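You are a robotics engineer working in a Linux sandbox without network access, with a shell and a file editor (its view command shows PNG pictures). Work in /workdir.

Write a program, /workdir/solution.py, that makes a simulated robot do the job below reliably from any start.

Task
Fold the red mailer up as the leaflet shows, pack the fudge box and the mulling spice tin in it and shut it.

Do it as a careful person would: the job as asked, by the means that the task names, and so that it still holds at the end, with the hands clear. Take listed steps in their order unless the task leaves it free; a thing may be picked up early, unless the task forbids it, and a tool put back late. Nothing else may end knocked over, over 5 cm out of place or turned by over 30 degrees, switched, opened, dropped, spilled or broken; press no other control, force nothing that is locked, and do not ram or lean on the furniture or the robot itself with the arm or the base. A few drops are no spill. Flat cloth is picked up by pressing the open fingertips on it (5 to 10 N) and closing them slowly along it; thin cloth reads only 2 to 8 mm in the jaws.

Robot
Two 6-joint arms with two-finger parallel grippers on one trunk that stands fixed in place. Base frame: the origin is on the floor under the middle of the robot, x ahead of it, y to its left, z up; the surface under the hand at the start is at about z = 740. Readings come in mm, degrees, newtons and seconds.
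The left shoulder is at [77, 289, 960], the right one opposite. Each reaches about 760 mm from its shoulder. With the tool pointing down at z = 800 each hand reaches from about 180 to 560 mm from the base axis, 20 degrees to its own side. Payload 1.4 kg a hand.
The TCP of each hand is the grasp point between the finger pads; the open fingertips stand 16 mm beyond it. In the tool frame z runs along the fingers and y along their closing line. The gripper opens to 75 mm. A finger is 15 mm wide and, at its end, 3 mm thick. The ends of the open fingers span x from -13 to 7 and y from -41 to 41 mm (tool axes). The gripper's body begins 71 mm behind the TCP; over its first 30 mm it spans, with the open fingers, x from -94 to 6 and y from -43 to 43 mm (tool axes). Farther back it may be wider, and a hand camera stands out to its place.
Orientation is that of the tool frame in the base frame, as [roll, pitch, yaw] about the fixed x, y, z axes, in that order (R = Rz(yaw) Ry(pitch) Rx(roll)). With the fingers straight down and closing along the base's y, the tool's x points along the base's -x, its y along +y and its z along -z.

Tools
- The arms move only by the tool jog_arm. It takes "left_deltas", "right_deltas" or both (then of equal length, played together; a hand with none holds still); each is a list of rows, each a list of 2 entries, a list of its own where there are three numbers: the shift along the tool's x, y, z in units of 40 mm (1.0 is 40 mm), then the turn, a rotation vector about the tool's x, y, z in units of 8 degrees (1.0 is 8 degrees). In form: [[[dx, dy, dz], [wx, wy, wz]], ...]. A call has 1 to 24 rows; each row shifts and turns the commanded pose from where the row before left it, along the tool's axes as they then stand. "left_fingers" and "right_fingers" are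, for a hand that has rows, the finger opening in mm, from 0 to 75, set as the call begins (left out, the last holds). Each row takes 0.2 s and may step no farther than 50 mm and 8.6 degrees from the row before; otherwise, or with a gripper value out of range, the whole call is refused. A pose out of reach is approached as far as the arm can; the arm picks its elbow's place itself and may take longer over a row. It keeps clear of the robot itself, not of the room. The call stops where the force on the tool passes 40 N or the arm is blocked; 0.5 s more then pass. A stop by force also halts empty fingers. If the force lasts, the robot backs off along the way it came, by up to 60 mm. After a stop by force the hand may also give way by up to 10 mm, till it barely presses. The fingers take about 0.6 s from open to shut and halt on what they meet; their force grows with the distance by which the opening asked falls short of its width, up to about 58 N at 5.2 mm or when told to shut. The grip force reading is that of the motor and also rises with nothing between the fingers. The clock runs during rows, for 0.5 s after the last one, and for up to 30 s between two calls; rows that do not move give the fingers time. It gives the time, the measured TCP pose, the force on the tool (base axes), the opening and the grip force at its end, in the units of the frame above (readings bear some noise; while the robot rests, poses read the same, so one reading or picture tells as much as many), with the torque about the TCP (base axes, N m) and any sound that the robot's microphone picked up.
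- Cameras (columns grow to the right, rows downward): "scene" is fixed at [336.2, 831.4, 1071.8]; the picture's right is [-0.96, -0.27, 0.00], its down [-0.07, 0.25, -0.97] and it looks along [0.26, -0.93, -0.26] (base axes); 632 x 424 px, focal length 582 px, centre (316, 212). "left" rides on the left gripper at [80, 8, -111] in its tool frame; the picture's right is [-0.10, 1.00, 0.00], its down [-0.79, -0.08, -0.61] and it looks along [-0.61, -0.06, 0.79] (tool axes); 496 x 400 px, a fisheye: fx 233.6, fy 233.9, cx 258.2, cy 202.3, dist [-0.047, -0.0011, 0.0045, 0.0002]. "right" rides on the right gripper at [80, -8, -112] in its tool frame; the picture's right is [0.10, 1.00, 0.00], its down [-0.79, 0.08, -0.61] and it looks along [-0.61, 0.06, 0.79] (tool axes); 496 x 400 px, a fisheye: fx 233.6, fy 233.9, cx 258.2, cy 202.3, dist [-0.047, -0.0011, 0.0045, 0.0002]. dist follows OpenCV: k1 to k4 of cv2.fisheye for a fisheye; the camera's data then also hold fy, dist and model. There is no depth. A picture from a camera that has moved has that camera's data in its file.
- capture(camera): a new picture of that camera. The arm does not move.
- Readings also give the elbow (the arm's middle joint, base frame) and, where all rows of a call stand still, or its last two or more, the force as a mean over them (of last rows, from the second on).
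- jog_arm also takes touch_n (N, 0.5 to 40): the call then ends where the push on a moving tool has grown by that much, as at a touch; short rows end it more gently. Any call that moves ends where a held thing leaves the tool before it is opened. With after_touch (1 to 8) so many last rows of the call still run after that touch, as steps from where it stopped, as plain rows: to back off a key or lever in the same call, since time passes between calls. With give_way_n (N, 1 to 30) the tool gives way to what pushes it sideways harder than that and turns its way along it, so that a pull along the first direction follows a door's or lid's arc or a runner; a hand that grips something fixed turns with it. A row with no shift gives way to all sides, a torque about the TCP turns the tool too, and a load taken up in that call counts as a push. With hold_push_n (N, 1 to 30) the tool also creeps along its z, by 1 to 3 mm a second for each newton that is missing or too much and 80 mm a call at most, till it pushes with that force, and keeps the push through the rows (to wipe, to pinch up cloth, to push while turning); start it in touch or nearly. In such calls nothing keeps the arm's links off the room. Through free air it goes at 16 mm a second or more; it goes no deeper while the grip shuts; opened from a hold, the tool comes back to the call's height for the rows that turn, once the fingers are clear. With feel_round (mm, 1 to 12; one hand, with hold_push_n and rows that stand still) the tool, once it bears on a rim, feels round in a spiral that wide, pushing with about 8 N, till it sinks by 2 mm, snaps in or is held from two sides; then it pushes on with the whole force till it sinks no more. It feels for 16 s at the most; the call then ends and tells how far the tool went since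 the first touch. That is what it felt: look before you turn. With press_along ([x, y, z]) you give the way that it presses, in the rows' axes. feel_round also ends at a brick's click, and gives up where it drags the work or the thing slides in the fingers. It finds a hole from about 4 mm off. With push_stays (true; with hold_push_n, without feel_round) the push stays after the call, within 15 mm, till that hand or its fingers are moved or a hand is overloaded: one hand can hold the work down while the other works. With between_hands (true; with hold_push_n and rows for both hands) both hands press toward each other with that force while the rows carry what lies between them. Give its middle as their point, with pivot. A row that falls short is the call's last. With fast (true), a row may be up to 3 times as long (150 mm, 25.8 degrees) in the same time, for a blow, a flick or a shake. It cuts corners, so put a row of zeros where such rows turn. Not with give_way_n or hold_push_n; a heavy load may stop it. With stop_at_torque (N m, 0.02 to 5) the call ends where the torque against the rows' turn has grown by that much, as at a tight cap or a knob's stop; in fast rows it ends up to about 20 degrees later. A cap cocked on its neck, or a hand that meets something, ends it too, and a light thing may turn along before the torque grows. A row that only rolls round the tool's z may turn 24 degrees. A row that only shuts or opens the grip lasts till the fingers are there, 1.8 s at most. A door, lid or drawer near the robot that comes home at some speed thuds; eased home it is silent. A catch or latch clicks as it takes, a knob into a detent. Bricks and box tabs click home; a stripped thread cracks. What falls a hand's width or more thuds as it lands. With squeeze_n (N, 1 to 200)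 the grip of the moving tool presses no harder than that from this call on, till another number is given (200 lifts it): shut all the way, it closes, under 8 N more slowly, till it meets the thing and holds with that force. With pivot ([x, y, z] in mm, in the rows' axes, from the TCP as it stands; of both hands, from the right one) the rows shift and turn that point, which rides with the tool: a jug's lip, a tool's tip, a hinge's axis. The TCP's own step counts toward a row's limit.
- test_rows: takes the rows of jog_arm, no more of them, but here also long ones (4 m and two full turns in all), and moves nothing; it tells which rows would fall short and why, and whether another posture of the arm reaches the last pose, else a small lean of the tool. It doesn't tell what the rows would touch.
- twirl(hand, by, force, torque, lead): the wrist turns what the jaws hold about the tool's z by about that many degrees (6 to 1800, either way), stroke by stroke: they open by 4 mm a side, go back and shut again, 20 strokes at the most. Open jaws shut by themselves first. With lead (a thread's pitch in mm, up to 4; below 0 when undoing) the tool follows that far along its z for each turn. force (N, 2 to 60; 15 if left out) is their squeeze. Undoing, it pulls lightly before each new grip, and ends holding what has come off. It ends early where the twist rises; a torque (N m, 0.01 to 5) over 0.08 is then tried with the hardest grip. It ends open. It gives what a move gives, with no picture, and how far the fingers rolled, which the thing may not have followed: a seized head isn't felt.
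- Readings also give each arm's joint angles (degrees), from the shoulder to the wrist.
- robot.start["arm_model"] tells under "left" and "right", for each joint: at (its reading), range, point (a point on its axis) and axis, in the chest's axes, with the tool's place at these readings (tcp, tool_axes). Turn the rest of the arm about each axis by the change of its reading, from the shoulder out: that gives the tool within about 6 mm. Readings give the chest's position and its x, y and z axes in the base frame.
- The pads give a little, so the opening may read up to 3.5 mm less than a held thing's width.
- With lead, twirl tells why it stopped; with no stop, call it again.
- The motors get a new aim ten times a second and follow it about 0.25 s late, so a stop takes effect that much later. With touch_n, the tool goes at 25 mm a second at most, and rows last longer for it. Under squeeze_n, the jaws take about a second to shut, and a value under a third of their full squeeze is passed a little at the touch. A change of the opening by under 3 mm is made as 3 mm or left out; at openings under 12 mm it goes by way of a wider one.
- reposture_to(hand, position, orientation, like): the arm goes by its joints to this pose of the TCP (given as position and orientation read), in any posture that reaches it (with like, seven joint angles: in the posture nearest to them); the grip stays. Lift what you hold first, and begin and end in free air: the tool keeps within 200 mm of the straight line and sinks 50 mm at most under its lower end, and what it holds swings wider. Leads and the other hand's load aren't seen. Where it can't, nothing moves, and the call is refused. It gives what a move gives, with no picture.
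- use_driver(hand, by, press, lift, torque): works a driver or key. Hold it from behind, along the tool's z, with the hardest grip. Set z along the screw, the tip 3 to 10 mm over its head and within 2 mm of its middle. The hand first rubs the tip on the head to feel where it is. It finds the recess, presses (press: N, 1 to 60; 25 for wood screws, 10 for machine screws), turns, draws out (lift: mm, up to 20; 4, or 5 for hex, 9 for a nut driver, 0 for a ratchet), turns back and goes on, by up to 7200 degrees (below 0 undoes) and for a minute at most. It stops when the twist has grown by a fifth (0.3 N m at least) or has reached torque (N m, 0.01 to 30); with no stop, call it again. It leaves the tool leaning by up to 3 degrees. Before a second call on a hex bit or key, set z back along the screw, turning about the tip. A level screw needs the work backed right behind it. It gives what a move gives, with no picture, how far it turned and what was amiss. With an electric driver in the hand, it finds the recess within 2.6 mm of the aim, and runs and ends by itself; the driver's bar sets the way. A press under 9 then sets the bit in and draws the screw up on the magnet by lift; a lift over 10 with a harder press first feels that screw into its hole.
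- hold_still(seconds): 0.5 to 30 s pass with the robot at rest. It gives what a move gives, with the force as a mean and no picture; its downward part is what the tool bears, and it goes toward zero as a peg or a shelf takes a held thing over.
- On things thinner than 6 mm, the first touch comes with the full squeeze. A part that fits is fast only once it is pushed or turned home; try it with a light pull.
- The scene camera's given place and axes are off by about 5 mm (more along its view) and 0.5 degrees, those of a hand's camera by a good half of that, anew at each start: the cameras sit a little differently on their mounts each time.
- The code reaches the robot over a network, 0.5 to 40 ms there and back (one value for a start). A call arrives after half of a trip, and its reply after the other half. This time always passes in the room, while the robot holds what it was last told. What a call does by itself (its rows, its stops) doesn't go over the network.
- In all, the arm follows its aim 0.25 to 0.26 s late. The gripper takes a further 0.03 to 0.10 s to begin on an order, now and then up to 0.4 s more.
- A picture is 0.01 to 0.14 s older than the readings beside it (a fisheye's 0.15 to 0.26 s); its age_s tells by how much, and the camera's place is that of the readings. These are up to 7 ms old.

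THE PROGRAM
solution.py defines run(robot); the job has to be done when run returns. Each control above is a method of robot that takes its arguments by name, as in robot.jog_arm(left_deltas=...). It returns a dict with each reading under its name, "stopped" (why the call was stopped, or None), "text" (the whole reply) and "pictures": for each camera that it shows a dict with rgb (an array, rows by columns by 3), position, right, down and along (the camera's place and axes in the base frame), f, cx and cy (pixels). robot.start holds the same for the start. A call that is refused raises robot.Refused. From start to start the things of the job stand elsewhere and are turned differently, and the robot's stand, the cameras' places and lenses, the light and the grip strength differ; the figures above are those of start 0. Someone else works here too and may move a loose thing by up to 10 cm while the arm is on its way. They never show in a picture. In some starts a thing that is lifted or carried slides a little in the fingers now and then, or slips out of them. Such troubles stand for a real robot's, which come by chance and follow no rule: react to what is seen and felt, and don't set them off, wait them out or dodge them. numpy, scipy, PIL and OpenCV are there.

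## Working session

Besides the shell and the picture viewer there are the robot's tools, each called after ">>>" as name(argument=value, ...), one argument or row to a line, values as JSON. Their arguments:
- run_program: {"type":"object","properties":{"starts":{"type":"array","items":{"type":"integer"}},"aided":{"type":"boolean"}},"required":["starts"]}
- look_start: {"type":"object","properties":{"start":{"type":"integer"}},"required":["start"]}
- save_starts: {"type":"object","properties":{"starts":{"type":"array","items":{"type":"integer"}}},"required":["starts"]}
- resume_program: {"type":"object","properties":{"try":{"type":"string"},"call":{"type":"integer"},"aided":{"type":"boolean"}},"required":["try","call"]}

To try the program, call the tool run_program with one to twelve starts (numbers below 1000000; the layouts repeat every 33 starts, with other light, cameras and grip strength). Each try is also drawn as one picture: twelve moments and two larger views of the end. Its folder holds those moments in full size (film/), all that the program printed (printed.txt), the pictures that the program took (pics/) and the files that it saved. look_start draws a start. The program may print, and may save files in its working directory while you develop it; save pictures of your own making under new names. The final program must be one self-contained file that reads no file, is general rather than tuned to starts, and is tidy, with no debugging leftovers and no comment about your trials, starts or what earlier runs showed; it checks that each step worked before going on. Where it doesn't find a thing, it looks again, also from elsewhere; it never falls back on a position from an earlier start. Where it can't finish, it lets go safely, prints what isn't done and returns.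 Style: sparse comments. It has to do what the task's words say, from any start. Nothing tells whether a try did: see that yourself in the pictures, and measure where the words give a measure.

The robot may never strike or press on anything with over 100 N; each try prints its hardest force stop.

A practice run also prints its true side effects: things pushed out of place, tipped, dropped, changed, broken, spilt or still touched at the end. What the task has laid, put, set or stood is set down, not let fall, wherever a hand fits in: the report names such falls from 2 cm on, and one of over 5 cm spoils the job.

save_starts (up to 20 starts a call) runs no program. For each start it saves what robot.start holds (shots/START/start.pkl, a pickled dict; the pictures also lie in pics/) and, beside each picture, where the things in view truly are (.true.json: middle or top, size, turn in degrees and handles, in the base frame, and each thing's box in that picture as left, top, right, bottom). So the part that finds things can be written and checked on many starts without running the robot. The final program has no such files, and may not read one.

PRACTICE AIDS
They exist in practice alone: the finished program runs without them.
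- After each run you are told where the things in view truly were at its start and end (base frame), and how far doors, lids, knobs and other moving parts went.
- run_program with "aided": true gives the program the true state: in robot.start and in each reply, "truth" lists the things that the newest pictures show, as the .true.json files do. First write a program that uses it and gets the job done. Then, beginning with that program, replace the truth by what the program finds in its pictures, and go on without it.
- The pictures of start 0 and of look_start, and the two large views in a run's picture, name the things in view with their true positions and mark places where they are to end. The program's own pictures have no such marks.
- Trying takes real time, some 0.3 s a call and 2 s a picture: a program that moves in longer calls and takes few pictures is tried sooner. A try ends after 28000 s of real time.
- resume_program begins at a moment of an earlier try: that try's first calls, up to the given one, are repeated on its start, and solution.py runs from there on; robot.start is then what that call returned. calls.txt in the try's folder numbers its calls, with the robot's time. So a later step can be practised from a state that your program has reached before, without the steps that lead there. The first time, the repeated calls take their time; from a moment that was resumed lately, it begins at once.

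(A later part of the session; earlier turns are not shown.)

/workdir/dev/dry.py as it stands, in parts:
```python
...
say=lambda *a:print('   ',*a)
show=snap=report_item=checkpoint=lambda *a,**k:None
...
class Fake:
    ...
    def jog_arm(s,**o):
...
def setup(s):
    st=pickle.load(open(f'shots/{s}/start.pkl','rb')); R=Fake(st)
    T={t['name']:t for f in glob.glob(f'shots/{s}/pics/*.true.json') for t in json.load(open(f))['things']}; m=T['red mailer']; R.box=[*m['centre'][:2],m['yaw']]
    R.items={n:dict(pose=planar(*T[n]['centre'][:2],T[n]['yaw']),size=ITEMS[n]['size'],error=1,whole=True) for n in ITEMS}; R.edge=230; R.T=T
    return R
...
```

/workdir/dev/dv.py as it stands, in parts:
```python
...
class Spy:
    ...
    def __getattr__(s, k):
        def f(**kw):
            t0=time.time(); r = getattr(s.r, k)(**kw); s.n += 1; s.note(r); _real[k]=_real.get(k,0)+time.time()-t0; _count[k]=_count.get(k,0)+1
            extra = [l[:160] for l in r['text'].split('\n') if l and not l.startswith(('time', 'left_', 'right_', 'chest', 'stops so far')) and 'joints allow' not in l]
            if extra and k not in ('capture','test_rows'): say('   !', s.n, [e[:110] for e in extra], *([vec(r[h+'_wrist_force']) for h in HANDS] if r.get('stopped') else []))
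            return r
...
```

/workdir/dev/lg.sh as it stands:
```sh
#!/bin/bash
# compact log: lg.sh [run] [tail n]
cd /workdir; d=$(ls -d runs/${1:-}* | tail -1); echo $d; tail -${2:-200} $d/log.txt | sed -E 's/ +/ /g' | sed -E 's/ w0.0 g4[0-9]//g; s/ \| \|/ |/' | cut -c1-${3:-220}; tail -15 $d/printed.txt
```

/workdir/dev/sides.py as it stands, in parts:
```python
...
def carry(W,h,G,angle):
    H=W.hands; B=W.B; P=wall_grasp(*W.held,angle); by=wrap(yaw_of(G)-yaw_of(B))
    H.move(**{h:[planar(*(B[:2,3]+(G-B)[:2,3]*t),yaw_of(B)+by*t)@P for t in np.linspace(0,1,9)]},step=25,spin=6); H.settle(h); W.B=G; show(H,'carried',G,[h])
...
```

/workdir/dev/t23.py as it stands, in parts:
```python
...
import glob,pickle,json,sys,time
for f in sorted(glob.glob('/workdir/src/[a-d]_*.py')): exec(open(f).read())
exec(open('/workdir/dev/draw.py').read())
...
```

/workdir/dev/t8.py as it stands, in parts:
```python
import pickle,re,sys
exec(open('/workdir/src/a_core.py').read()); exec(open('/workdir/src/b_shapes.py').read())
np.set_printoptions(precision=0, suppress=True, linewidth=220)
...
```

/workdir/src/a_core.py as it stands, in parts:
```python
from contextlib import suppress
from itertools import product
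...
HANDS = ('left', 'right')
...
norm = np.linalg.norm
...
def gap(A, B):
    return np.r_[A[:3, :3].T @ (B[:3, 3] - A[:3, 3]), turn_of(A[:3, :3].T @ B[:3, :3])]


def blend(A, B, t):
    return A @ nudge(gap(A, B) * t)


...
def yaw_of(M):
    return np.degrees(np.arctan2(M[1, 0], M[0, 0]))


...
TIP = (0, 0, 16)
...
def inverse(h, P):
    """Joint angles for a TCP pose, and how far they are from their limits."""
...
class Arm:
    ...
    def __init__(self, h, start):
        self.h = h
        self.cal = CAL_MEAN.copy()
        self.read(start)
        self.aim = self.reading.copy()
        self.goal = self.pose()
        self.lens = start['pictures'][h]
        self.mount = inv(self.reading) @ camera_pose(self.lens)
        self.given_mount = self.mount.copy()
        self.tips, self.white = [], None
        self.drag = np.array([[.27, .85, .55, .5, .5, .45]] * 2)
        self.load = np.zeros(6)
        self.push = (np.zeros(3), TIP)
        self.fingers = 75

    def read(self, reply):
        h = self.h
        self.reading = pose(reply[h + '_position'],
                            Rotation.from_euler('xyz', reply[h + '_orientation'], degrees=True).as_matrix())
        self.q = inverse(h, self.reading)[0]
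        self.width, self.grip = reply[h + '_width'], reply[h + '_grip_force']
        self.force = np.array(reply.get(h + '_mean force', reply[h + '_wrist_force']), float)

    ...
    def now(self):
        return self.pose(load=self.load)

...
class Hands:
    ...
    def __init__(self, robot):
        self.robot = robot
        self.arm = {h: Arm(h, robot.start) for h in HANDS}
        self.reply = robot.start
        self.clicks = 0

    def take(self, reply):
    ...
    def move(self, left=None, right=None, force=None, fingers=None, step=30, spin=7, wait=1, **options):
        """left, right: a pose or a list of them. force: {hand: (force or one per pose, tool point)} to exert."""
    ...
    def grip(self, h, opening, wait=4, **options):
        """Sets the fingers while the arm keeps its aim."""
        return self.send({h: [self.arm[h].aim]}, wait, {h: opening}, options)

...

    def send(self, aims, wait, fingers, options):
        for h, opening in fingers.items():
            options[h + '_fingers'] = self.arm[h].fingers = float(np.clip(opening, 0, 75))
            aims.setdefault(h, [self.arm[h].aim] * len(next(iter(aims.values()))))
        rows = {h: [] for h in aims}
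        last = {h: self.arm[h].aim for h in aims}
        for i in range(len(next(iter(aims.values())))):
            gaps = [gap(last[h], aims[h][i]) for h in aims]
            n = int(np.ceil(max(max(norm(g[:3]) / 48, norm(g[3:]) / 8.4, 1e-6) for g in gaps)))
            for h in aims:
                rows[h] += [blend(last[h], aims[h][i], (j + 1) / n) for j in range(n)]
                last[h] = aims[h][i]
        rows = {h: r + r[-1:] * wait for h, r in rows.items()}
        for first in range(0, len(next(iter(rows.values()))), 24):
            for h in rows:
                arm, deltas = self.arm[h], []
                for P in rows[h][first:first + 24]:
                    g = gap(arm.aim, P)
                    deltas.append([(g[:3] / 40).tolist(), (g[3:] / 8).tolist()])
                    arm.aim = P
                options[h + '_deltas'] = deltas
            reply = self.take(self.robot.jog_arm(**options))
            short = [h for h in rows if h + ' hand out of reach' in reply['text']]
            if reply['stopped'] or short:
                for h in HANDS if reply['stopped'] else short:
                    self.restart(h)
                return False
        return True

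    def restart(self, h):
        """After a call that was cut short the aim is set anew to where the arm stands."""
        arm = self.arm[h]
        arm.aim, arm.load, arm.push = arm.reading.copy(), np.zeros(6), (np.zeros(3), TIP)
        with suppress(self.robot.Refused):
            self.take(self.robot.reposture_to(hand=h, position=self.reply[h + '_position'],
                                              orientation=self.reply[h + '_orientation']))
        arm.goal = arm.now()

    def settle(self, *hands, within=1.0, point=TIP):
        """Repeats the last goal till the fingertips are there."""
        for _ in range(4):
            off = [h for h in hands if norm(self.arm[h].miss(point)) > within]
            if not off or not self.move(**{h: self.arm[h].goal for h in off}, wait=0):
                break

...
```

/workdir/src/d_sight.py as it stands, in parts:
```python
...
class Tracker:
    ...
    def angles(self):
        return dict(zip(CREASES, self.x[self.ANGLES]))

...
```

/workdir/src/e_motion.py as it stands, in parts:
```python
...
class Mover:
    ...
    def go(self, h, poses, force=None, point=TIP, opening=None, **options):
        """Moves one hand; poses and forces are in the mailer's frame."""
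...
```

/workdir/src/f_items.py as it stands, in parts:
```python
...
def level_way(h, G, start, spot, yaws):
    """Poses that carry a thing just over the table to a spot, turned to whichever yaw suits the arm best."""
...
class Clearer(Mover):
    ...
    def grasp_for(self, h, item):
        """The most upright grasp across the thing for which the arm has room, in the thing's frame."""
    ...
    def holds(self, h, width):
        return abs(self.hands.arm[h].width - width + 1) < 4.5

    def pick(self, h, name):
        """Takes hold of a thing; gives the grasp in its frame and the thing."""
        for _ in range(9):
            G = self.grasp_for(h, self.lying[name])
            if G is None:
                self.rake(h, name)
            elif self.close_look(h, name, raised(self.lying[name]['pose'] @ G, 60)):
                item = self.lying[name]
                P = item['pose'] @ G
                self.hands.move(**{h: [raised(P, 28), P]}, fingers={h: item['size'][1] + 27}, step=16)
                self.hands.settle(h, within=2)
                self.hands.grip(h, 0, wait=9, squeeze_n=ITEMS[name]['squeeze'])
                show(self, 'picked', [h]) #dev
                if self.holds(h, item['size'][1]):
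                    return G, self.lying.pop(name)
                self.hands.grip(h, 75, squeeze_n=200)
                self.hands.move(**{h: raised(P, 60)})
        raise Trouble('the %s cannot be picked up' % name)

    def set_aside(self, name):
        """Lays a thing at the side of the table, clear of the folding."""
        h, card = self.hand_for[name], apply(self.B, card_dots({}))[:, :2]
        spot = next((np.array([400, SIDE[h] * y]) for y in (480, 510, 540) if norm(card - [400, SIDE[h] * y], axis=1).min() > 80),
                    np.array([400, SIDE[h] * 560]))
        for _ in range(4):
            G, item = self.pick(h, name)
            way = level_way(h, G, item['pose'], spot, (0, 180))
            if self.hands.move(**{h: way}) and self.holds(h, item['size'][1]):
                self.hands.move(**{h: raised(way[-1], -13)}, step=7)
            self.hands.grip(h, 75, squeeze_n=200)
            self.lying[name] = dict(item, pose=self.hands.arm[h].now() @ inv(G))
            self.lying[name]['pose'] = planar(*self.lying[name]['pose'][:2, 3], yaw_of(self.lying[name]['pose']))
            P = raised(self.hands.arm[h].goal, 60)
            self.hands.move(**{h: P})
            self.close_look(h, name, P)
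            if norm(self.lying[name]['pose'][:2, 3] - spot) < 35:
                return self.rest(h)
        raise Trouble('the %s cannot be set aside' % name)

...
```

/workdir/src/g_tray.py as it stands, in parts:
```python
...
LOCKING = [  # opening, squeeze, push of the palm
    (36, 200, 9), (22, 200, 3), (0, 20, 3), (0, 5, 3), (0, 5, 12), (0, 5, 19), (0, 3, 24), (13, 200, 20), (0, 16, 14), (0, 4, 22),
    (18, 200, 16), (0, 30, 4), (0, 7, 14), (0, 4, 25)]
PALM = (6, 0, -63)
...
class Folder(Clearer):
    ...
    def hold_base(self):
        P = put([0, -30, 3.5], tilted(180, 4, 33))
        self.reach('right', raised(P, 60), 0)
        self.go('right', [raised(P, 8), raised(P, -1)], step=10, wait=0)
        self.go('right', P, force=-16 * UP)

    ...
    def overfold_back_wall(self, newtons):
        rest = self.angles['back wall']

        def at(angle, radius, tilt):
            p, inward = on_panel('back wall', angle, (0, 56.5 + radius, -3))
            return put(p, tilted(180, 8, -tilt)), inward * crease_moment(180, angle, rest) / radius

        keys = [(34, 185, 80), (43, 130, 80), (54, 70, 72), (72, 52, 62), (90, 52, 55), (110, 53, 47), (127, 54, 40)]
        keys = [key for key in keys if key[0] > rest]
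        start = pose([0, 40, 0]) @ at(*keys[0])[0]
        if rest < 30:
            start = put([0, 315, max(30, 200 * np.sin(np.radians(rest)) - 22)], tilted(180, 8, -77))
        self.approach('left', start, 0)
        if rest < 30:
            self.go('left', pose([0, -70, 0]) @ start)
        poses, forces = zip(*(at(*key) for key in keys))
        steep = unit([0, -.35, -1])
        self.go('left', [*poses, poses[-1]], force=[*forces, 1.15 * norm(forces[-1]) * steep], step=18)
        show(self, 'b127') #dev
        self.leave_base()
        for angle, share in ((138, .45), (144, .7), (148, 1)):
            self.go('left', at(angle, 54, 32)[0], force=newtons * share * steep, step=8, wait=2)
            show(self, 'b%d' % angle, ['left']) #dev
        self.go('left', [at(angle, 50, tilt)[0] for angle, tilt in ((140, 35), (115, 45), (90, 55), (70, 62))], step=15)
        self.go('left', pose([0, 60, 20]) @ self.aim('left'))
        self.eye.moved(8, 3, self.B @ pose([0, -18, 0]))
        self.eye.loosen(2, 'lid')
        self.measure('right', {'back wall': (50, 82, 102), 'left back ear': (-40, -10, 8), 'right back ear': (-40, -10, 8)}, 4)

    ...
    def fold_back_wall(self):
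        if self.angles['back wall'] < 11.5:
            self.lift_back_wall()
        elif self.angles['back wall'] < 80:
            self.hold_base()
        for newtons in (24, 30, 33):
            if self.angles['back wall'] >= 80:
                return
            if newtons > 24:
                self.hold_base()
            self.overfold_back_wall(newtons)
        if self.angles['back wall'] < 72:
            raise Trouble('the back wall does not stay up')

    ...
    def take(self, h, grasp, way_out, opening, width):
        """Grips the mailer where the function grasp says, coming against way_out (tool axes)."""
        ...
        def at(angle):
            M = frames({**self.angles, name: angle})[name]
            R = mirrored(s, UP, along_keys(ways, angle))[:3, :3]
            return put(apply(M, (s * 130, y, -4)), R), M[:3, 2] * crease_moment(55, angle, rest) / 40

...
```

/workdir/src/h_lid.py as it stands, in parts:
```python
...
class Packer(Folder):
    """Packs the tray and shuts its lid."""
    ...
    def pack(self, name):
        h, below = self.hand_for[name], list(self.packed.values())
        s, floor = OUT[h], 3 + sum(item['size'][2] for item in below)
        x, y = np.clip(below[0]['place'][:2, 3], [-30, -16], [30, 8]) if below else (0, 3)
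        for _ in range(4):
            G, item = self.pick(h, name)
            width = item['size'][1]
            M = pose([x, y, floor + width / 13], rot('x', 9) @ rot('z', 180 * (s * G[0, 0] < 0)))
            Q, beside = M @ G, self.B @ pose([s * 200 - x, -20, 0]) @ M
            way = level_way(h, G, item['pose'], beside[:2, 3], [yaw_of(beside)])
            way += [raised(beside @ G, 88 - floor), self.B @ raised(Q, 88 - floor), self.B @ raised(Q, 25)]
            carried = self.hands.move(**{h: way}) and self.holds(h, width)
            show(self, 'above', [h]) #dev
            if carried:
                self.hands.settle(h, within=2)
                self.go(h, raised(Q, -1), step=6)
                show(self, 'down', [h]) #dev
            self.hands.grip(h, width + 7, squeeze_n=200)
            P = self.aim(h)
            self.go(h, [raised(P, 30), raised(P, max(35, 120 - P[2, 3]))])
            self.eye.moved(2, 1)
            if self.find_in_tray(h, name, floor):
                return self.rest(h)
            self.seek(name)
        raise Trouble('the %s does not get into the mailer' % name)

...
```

>>> resume_program(
  try="066_start2",
  call=205,
  aided=true,
)

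```text
start 2: the program ran to its end; ended at 424 s after 43 calls; force stops 0; side effects: gift box front is still touched; gift box left side is still touched; gift box left inner is still touched; picture: runs/067_start2/film.png
truly, at the start (base frame, mm): red mailer middle [394.0, 55.0, 741.0], turned -88.0 degrees; fudge box middle [485.0, 322.0, 749.0], turned 28.0 degrees; red mailer inside top [398.0, 55.0, 743.0], turned -88.0 degrees; mulling spice tin middle [320.0, -296.0, 749.0], turned -126.0 degrees; red mailer right front ear middle [312.0, -63.0, 741.0], turned to -0.0 degrees (shut 90.0, open 0.0); red mailer right inner wall middle [402.0, -139.0, 741.0], turned to 0.0 degrees (shut 90.0, open 0.0); red mailer right wall top middle [401.0, -105.0, 741.0], turned to 0.0 degrees (shut 90.0, open 0.0); red mailer right outer wall middle [399.0, -70.0, 741.0], turned to -0.0 degrees (shut 90.0, open 0.0); red mailer front wall middle [306.0, 51.0, 741.0], turned to 0.0 degrees (shut 90.0, open 0.0); red mailer right back ear middle [485.0, -56.0, 741.0], turned to 0.0 degrees (shut 90.0, open 0.0); red mailer back wall middle [482.0, 59.0, 741.0], turned to -0.0 degrees (shut 90.0, open 0.0); red mailer right lid wing middle [573.0, -43.0, 741.0], turned to 0.0 degrees (shut 90.0, open 0.0); red mailer left front ear middle [303.0, 166.0, 741.0], turned to -0.0 degrees (shut 90.0, open 0.0); red mailer left outer wall middle [389.0, 180.0, 741.0], turned to -0.0 degrees (shut 90.0, open 0.0); red mailer lid middle [568.0, 62.0, 741.0], turned to -0.0 degrees (shut 90.0, open 0.0); red mailer left inner wall middle [386.0, 249.0, 741.0], turned to 0.0 degrees (shut 90.0, open 0.0)
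truly, at the end (base frame, mm): red mailer middle [427.0, 1.0, 744.0], turned -88.0 degrees; fudge box middle [407.0, 480.0, 749.0], turned 0.0 degrees; mulling spice tin middle [404.0, -480.0, 749.0], turned 179.0 degrees; red mailer left wall top middle [424.0, 97.0, 812.0], turned to 45.1 degrees (shut 90.0, open 0.0); red mailer left front ear middle [393.0, 90.0, 776.0], turned to 89.5 degrees (shut 90.0, open 0.0); red mailer left inner wall middle [425.0, 67.0, 800.0], turned to 77.4 degrees (shut 90.0, open 0.0); red mailer front wall middle [371.0, -1.0, 775.0], turned to 91.3 degrees (shut 90.0, open 0.0); red mailer right front ear middle [399.0, -90.0, 771.0], turned to 89.7 degrees (shut 90.0, open 0.0); red mailer left outer wall middle [424.0, 97.0, 778.0], turned to 84.4 degrees (shut 90.0, open 0.0); red mailer left back ear middle [460.0, 92.0, 780.0], turned to 88.2 degrees (shut 90.0, open 0.0); red mailer right back ear middle [466.0, -92.0, 775.0], turned to 82.6 degrees (shut 90.0, open 0.0); red mailer right outer wall middle [431.0, -124.0, 741.0], turned to 1.5 degrees (shut 90.0, open 0.0); red mailer left lid wing middle [499.0, 106.0, 863.0], turned to -0.0 degrees (shut 90.0, open 0.0); red mailer back wall middle [488.0, 2.0, 775.0], turned to 80.8 degrees (shut 90.0, open 0.0); red mailer right wall top middle [432.0, -159.0, 742.0], turned to 0.8 degrees (shut 90.0, open 0.0); red mailer lid middle [503.0, 1.0, 860.0], turned to -0.5 degrees (shut 90.0, open 0.0)
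truly, parts that move: red mailer right front ear turns from 90 (shut) to 0 (open) degrees: -0 at the start, -0.7 to 172 on the way, 89.7 at the end; red mailer right inner wall turns from 90 (shut) to 0 (open) degrees: 0 at the start, 0 to 0.8 on the way, 0.8 at the end; red mailer right wall top turns from 90 (shut) to 0 (open) degrees: 0 at the start, 0 to 0.8 on the way, 0.8 at the end; red mailer right outer wall turns from 90 (shut) to 0 (open) degrees: -0 at the start, -0 to 4.7 on the way, 1.5 at the end; red mailer front wall turns from 90 (shut) to 0 (open) degrees: 0 at the start, 0 to 92.4 on the way, 91.3 at the end; red mailer right back ear turns from 90 (shut) to 0 (open) degrees: 0 at the start, -2 to 160.4 on the way, 82.6 at the end; red mailer back wall turns from 90 (shut) to 0 (open) degrees: -0 at the start, -0 to 92.4 on the way, 80.8 at the end; red mailer right lid wing turns from 90 (shut) to 0 (open) degrees: 0 at the start, 0 to 0 on the way, 0 at the end
```

```bash
cd /workdir; sed -i "s/| cut -c1/| sed -E 's\/ w0.0 g4[0-9]\/\/g; s\/ \\\\| \\\\|\/ |\/' | cut -c1/" dev/lg.sh; dev/lg.sh 067 300 150
```

```text
runs/067_start2
[206] held r:[39 -59 39] e[-1 0 2] f[0 0 -6] w2.7 g29 | B=63 F=86 lbe=82 lfe=90 rbe=83 rfe=90 | [1.4 0.0 -0.7]
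[207] held r:[40 -56 39] e[0 0 2] f[0 0 -6] w2.7 g29 | F=90 | [1.4 0.0 -0.7]
travel left lack 0 ends 36 6
[209] look l ok 240/14/276 s3 d[-0.3 -0.1 0.0 0.0 0.0 0.0] | [1.5 0.1 -0.6]
[211] upright l:[-84 57 17] e[-4 -4 -11] f[0 -4 0] | B=92 F=92 | [-0.2 -4.7 1.7] tilt2
[214] look l ok 246/15/283 s4 d[5.0 14.9 11.7 2.0 -1.1 0.7] | [0.9 0.0 -0.6]
[216] look l ok 252/15/289 s2 d[0.2 -0.3 -0.1 0.0 0.0 0.1] | [1.0 -0.3 -0.6]
[217] tipped l:[-257 -16 29] e[1 -1 1] r:[43 -56 44] e[-2 -2 0] f[0 0 -4] w2.7 g30 | B=81 F=90 ro=5 | [3.4 1.1 -1.6] tilt5
[221] look l ok 220/7/273 s12 d[0.0 -4.0 -6.3 -1.1 0.6 -0.3] | [0.4 1.7 -0.6]
[222] s15 l:[-201 -18 30] e[0 -4 -1] f[0 0 1] | li=7 lo=13 lt=7 ro=1 | [0.4 1.9 -0.7]
[223] s30 l:[-185 -15 63] e[0 -1 -2] f[1 0 1] | lo=29 | [0.6 2.2 -0.8]
[224] s48 l:[-148 -15 94] e[0 -1 -1] f[1 0 0] | lo=56 | [0.6 2.3 -0.9]
[225] s65 l:[-103 -14 100] e[-1 -2 -3] f[1 0 -1] | B=79 lbe=88 lo=83 | [0.6 2.2 -0.9]
[226] s78 l:[-76 -12 85] e[-4 -6 -7] f[1 0 -2] w25.1 | lbe=91 li=12 lo=90 lt=37 | [0.6 2.2 -0.8]
[227] s88 l:[-54 -2 71] e[0 -4 -5] f[0 0 -2] w52.1 | lbe=95 li=21 lt=70 | [0.9 2.5 -1.1]
[228] z38 l:[-96 11 38] e[-1 1 0] f[0 0 -2] w49.1 | li=40 lt=73 | [0.9 2.5 -1.1]
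[229] z28 l:[-96 14 27] e[-1 0 -1] f[0 0 -2] w44.3 | li=67 lt=69 | [0.9 2.4 -1.1]
[230] z19 l:[-97 15 16] e[-2 -2 -3] f[0 0 -2] w40.8 | lbe=89 li=84 lo=88 lt=65 | [0.9 2.5 -1.1]
CHECKPOINT left_curled 067_start2 230 t=397 cpu=2 {'jog': (21, 108), 'cap': (4, 4)} [427 -3 -88] B=80 F=91 lbe=89 lfe=90 li=84 lo=88 lt=65 rbe=83 rfe=
[231] w36/200 l:[-80 13 12] e[-3 -5 1] f[0 0 -9] w36.2 | lbe=92 li=90 lo=90 | [0.9 2.5 -1.1]
 ! 232 ['stopped in row 4 (left hand): the held thing left the tool; the commanded pose is now the measured one'] [-1 2 4] [0 -1 0]
[234] w22/200 l:[-87 14 13] e[0 0 0] w21.3 | li=104 | [0.9 2.7 -1.0]
[235] w0/20 l:[-92 16 12] e[-2 -2 1] f[0 0 -3] w8.9 g26 | lbe=90 li=112 lt=68 | [1.7 3.0 -1.4]
[236] w0/5 l:[-92 16 12] e[-2 -2 1] f[0 0 -3] w8.6 g25 | B=82 | [1.8 3.0 -1.4]
[237] w0/5 l:[-90 16 13] e[1 -2 2] f[0 0 -12] w8.6 g25 | [1.8 3.0 -1.4]
[238] w0/5 l:[-90 15 11] e[0 -3 0] f[0 0 -19] w8.6 g25 | [1.8 3.0 -1.4]
[239] w0/3 l:[-92 13 7] e[-2 -5 -4] f[0 0 -24] w8.6 g25 | [1.8 3.0 -1.4]
[240] w13/200 l:[-88 17 13] e[0 -1 2] f[0 0 -20] w12.7 | li=107 | [1.7 3.0 -1.4]
[241] w0/16 l:[-90 17 13] e[0 -1 2] f[0 0 -14] w8.9 g15 | li=110 lt=70 | [1.8 3.1 -1.4]
[242] w0/4 l:[-91 14 10] e[-1 -4 -1] f[0 0 -22] w8.9 g8 | [1.8 2.9 -1.5]
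[243] w18/200 l:[-86 16 13] e[0 -2 2] f[0 0 -16] w18.1 | [1.7 3.0 -1.5]
[244] w0/30 l:[-92 17 13] e[-2 -1 2] f[0 0 -4] w8.6 g34 | [1.9 3.1 -1.4]
[245] w0/7 l:[-89 17 13] e[1 -1 2] f[0 0 -14] w8.6 g33 | [1.8 3.2 -1.3]
[246] w0/4 l:[-91 13 8] e[-1 -5 -3] f[0 0 -25] w8.6 g34 | [1.8 3.2 -1.3]
[247] open l:[-84 18 14] e[6 0 3] f[0 0 -12] w23.5 | [1.7 3.2 -1.3]
Traceback (most recent call last):
 File "solution.py", line 2055, in go_on
 getattr(W,n)(); checkpoint(W,n)
 ~~~~~~~~~~~~^^
 File "solution.py", line 1751, in fold_left_side
 self.fold_side('left')
 ~~~~~~~~~~~~~~^^^^^^^^
 File "solution.py", line 1722, in fold_side
 raise Trouble('the %s side does not lock' % side)
<run_path>.Trouble: the left side does not lock
```

```bash
cd /workdir
python - <<'EOF'
def edit(p):
    global s,path
    path='/workdir/src/'+p; s=open(path).read()
def rep(a,b):
    global s
    assert s.count(a)==1,(s.count(a),a); s=s.replace(a,b); open(path,'w').write(s)
edit('a_core.py')
old=s[s.index("    def send(self"):s.index("    def restart(")]
rep(old,'''    def send(self, aims, wait, fingers, options):
        for h, opening in fingers.items():
            options[h + '_fingers'] = float(np.clip(opening, 0, 75))
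            aims.setdefault(h, [self.arm[h].aim] * len(next(iter(aims.values()))))
        rows = {h: [] for h in aims}
        last = {h: self.arm[h].aim for h in aims}
        for i in range(len(next(iter(aims.values())))):
            gaps = [gap(last[h], aims[h][i]) for h in aims]
            n = int(np.ceil(max(max(norm(g[:3]) / 48, norm(g[3:]) / 8.4, 1e-6) for g in gaps)))
            for h in aims:
                rows[h] += [blend(last[h], aims[h][i], (j + 1) / n) for j in range(n)]
                last[h] = aims[h][i]
        rows = {h: r + r[-1:] * wait for h, r in rows.items()}
        count = len(next(iter(rows.values())))
        for first in range(0, count, 24):
            for h in rows:
                arm, deltas = self.arm[h], []
                for P in rows[h][first:first + 24]:
                    g = gap(arm.aim, P)
                    deltas.append([(g[:3] / 40).tolist(), (g[3:] / 8).tolist()])
                    arm.aim = P
                options[h + '_deltas'] = deltas
            reply = self.take(self.robot.jog_arm(**options))
            if slip := not self.carrying and re.search(r'stopped in row (\\d+).*left the tool', reply['text']):
                rest = {h: rows.get(h, [arm.aim] * count)[first + int(slip[1]) - 1:] for h, arm in self.arm.items()}
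                for h in HANDS:
                    self.anchor(h)
                return self.send(rest, 0, {}, options)
            short = [h for h in rows if h + ' hand out of reach' in reply['text']]
            if reply['stopped'] or short:
                for h in HANDS if reply['stopped'] else short:
                    arm = self.arm[h]
                    self.anchor(h)
                    arm.load, arm.push = np.zeros(6), (np.zeros(3), TIP)
                    arm.goal = arm.now()
                return False
        return True

''')
old=s[s.index("    def restart("):s.index("    def settle(")]
rep(old,'''    def anchor(self, h):
        """After a call that was cut short the aim is set anew to where the arm stands."""
        self.arm[h].aim = self.arm[h].reading.copy()
        with suppress(self.robot.Refused):
            self.take(self.robot.reposture_to(hand=h, position=self.reply[h + '_position'],
                                              orientation=self.reply[h + '_orientation']))

''')
rep("from contextlib import suppress","import re\nfrom contextlib import suppress")
rep("        self.fingers = 75\n","")
rep("        self.clicks = 0\n","        self.clicks, self.carrying = 0, False\n")
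edit('f_items.py')
rep("""            if self.hands.move(**{h: way}) and self.holds(h, item['size'][1]):
""","""            if self.carry(h, way, item):
""")
rep("""    def pick(self""","""    def carry(self, h, way, item):
        \"\"\"Tells whether the thing is still in the fingers at the end of the way.\"\"\"
        self.hands.carrying = True
        arrived = self.hands.move(**{h: way})
        self.hands.carrying = False
        return arrived and self.holds(h, item['size'][1])

    def pick(self""")
edit('h_lid.py')
rep("carried = self.hands.move(**{h: way}) and self.holds(h, width)","carried = self.carry(h, way, item)")
edit('g_tray.py')
rep("""    (36, 200, 9), (22, 200, 3), (0, 20, 3), (0, 5, 3), (0, 5, 12), (0, 5, 19), (0, 3, 24), (13, 200, 20), (0, 16, 14), (0, 4, 22),
    (18, 200, 16), (0, 30, 4), (0, 7, 14), (0, 4, 25)]""","""    (36, 200, 5), (22, 200, 3), (0, 20, 3), (0, 20, 16), (13, 200, 16), (0, 9, 16), (0, 9, 23), (13, 200, 22), (0, 14, 10),
    (0, 14, 25), (16, 200, 20)]""")
rep("(90, 52, 55), (110, 53, 47), (127, 54, 40)]","(90, 55, 55), (110, 57, 47), (127, 58, 40)]")
rep("""        for angle, share in ((138, .45), (144, .7), (148, 1)):
            self.go('left', at(angle, 54, 32)[0], force=newtons * share * steep, step=8, wait=2)
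            show(self, 'b%d' % angle, ['left']) #dev
""","""        for angle, share in ((139, .4), (147, .7), (152, .88), (156, 1)):
            pressed = self.go('left', at(angle, 58, 30)[0], force=newtons * share * steep, step=8, wait=2)
            show(self, 'b%d' % angle, ['left']) #dev
            if not pressed:
                break
""")
rep("""        elif self.angles['back wall'] < 80:
            self.hold_base()
        for newtons in (24, 30, 33):
            if self.angles['back wall'] >= 80:
                return
            if newtons > 24:
                self.hold_base()
            self.overfold_back_wall(newtons)
        if self.angles['back wall'] < 72:""","""        elif self.angles['back wall'] < 85:
            self.hold_base()
        for newtons in (30, 34, 36):
            if self.angles['back wall'] >= 85:
                return
            if newtons > 30:
                self.hold_base()
            self.overfold_back_wall(newtons)
        if self.angles['back wall'] < 78:""")
rep("{'back wall': (50, 82, 102), 'left back ear': (-40, -10, 8), 'right back ear': (-40, -10, 8)}","{'back wall': (50, 86, 102), 'left back ear': (-48, -12, 8), 'right back ear': (-48, -12, 8)}")
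edit('../dev/dv.py')
rep("say('   !', s.n, [e[:110] for e in extra]","say('   !', s.n, [e[:75] for e in extra]")
EOF
cat > dev/t31.py <<'EOF'
import sys; sys.argv=['x']; __name__='m'; exec(open('/workdir/dev/dry.py').read())
R=setup(11); W=R.W=Packer(R); W.eye.x[60:63]=R.box; W.eye.P*=0; W.lying=dict(R.items)
it=R.items['fudge box']; G=W.grasp_for('left',it); print(G,yaw_of(it['pose']))
for P in level_way('left',G,it['pose'],np.array([400,480]),(0,180)): print(*inverse('left',P))
EOF
python dev/t31.py
```

```text
[[-1. -0. -1.  9.]
 [ 0.  1. -0.  2.]
 [ 1. -0. -1. 22.]
 [ 0.  0.  0.  1.]] 110.0
[ -7.  73.  50.  40.  57. 108.] 10.425046644528706
[-10.  69.  59.  38.  56. 103.] 14.74465069655065
[-13.  67.  63.  40.  55.  96.] 21.692224796807636
[-17.  67.  62.  46.  54.  87.] 22.37924113661245
[-20.  70.  56.  56.  53.  75.] 17.42736894750189
[-22.  76.  44.  70.  55.  61.] 9.14742241224505
[-25.  91.  14.  94.  58.  47.] -5.681946825604399
[-26.  91.  14. 100.  63.  33.] -12.402026177996447
[-26.  91.  14. 106.  69.  20.] -20.132577431360914
[-26.  92.  14. 109.  77.   7.] -25.01616294722652
[-24.  92.  14. 111.  87.  -6.] -24.01612823873768
[-22.  92.  14. 110.  97. -20.] -22.452845048815362
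```

```bash
cd /workdir; ls; wc -l src/*.py dev/*.py | tail -80
```

```text
dev
pics
runs
shots
solution.py
src
start0
     8 dev/e11.py
     6 dev/e12.py
    11 dev/e13.py
    11 dev/e14.py
    13 dev/e15.py
     8 dev/e16.py
    11 dev/e17.py
    14 dev/e18.py
    12 dev/e19.py
    21 dev/e2.py
    16 dev/e20.py
    11 dev/e21.py
     9 dev/e22.py
     4 dev/e23.py
     9 dev/e24.py
     9 dev/e25.py
     7 dev/e26.py
     8 dev/e27.py
     5 dev/e28.py
    25 dev/e29.py
    26 dev/e3.py
     8 dev/e30.py
     3 dev/e31.py
    16 dev/e4.py
    10 dev/e40.py
    10 dev/e41.py
    22 dev/e5.py
    19 dev/e6.py
     9 dev/e7.py
    35 dev/e8.py
     4 dev/e9.py
    30 dev/ex.py
    75 dev/flat.py
   126 dev/lib.py
   107 dev/lid.py
    10 dev/mont.py
    17 dev/o1.py
   429 dev/old_a_core.py
    56 dev/old_c_mailer.py
    53 dev/old_dv.py
   210 dev/old_f_skills.py
    62 dev/opt.py
    15 dev/p1.py
    17 dev/p10.py
    10 dev/p11.py
    14 dev/p12.py
    18 dev/p13.py
    17 dev/p14.py
    14 dev/p2.py
     9 dev/p3.py
    23 dev/p4.py
    19 dev/p5.py
    19 dev/p6.py
    27 dev/p7.py
     9 dev/p8.py
    15 dev/p9.py
    49 dev/pl.py
     1 dev/r.py
    64 dev/sides.py
     9 dev/t1.py
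    15 dev/t10.py
    14 dev/t11.py
    27 dev/t2.py
    21 dev/t20.py
    24 dev/t21.py
    13 dev/t22.py
    24 dev/t23.py
    26 dev/t3.py
    11 dev/t30.py
     4 dev/t31.py
    21 dev/t4.py
    40 dev/t5.py
    14 dev/t6.py
    20 dev/t7.py
    16 dev/t8.py
    10 dev/t9.py
    18 dev/v.py
    44 dev/vis.py
    35 dev/walls.py
  4470 total
```

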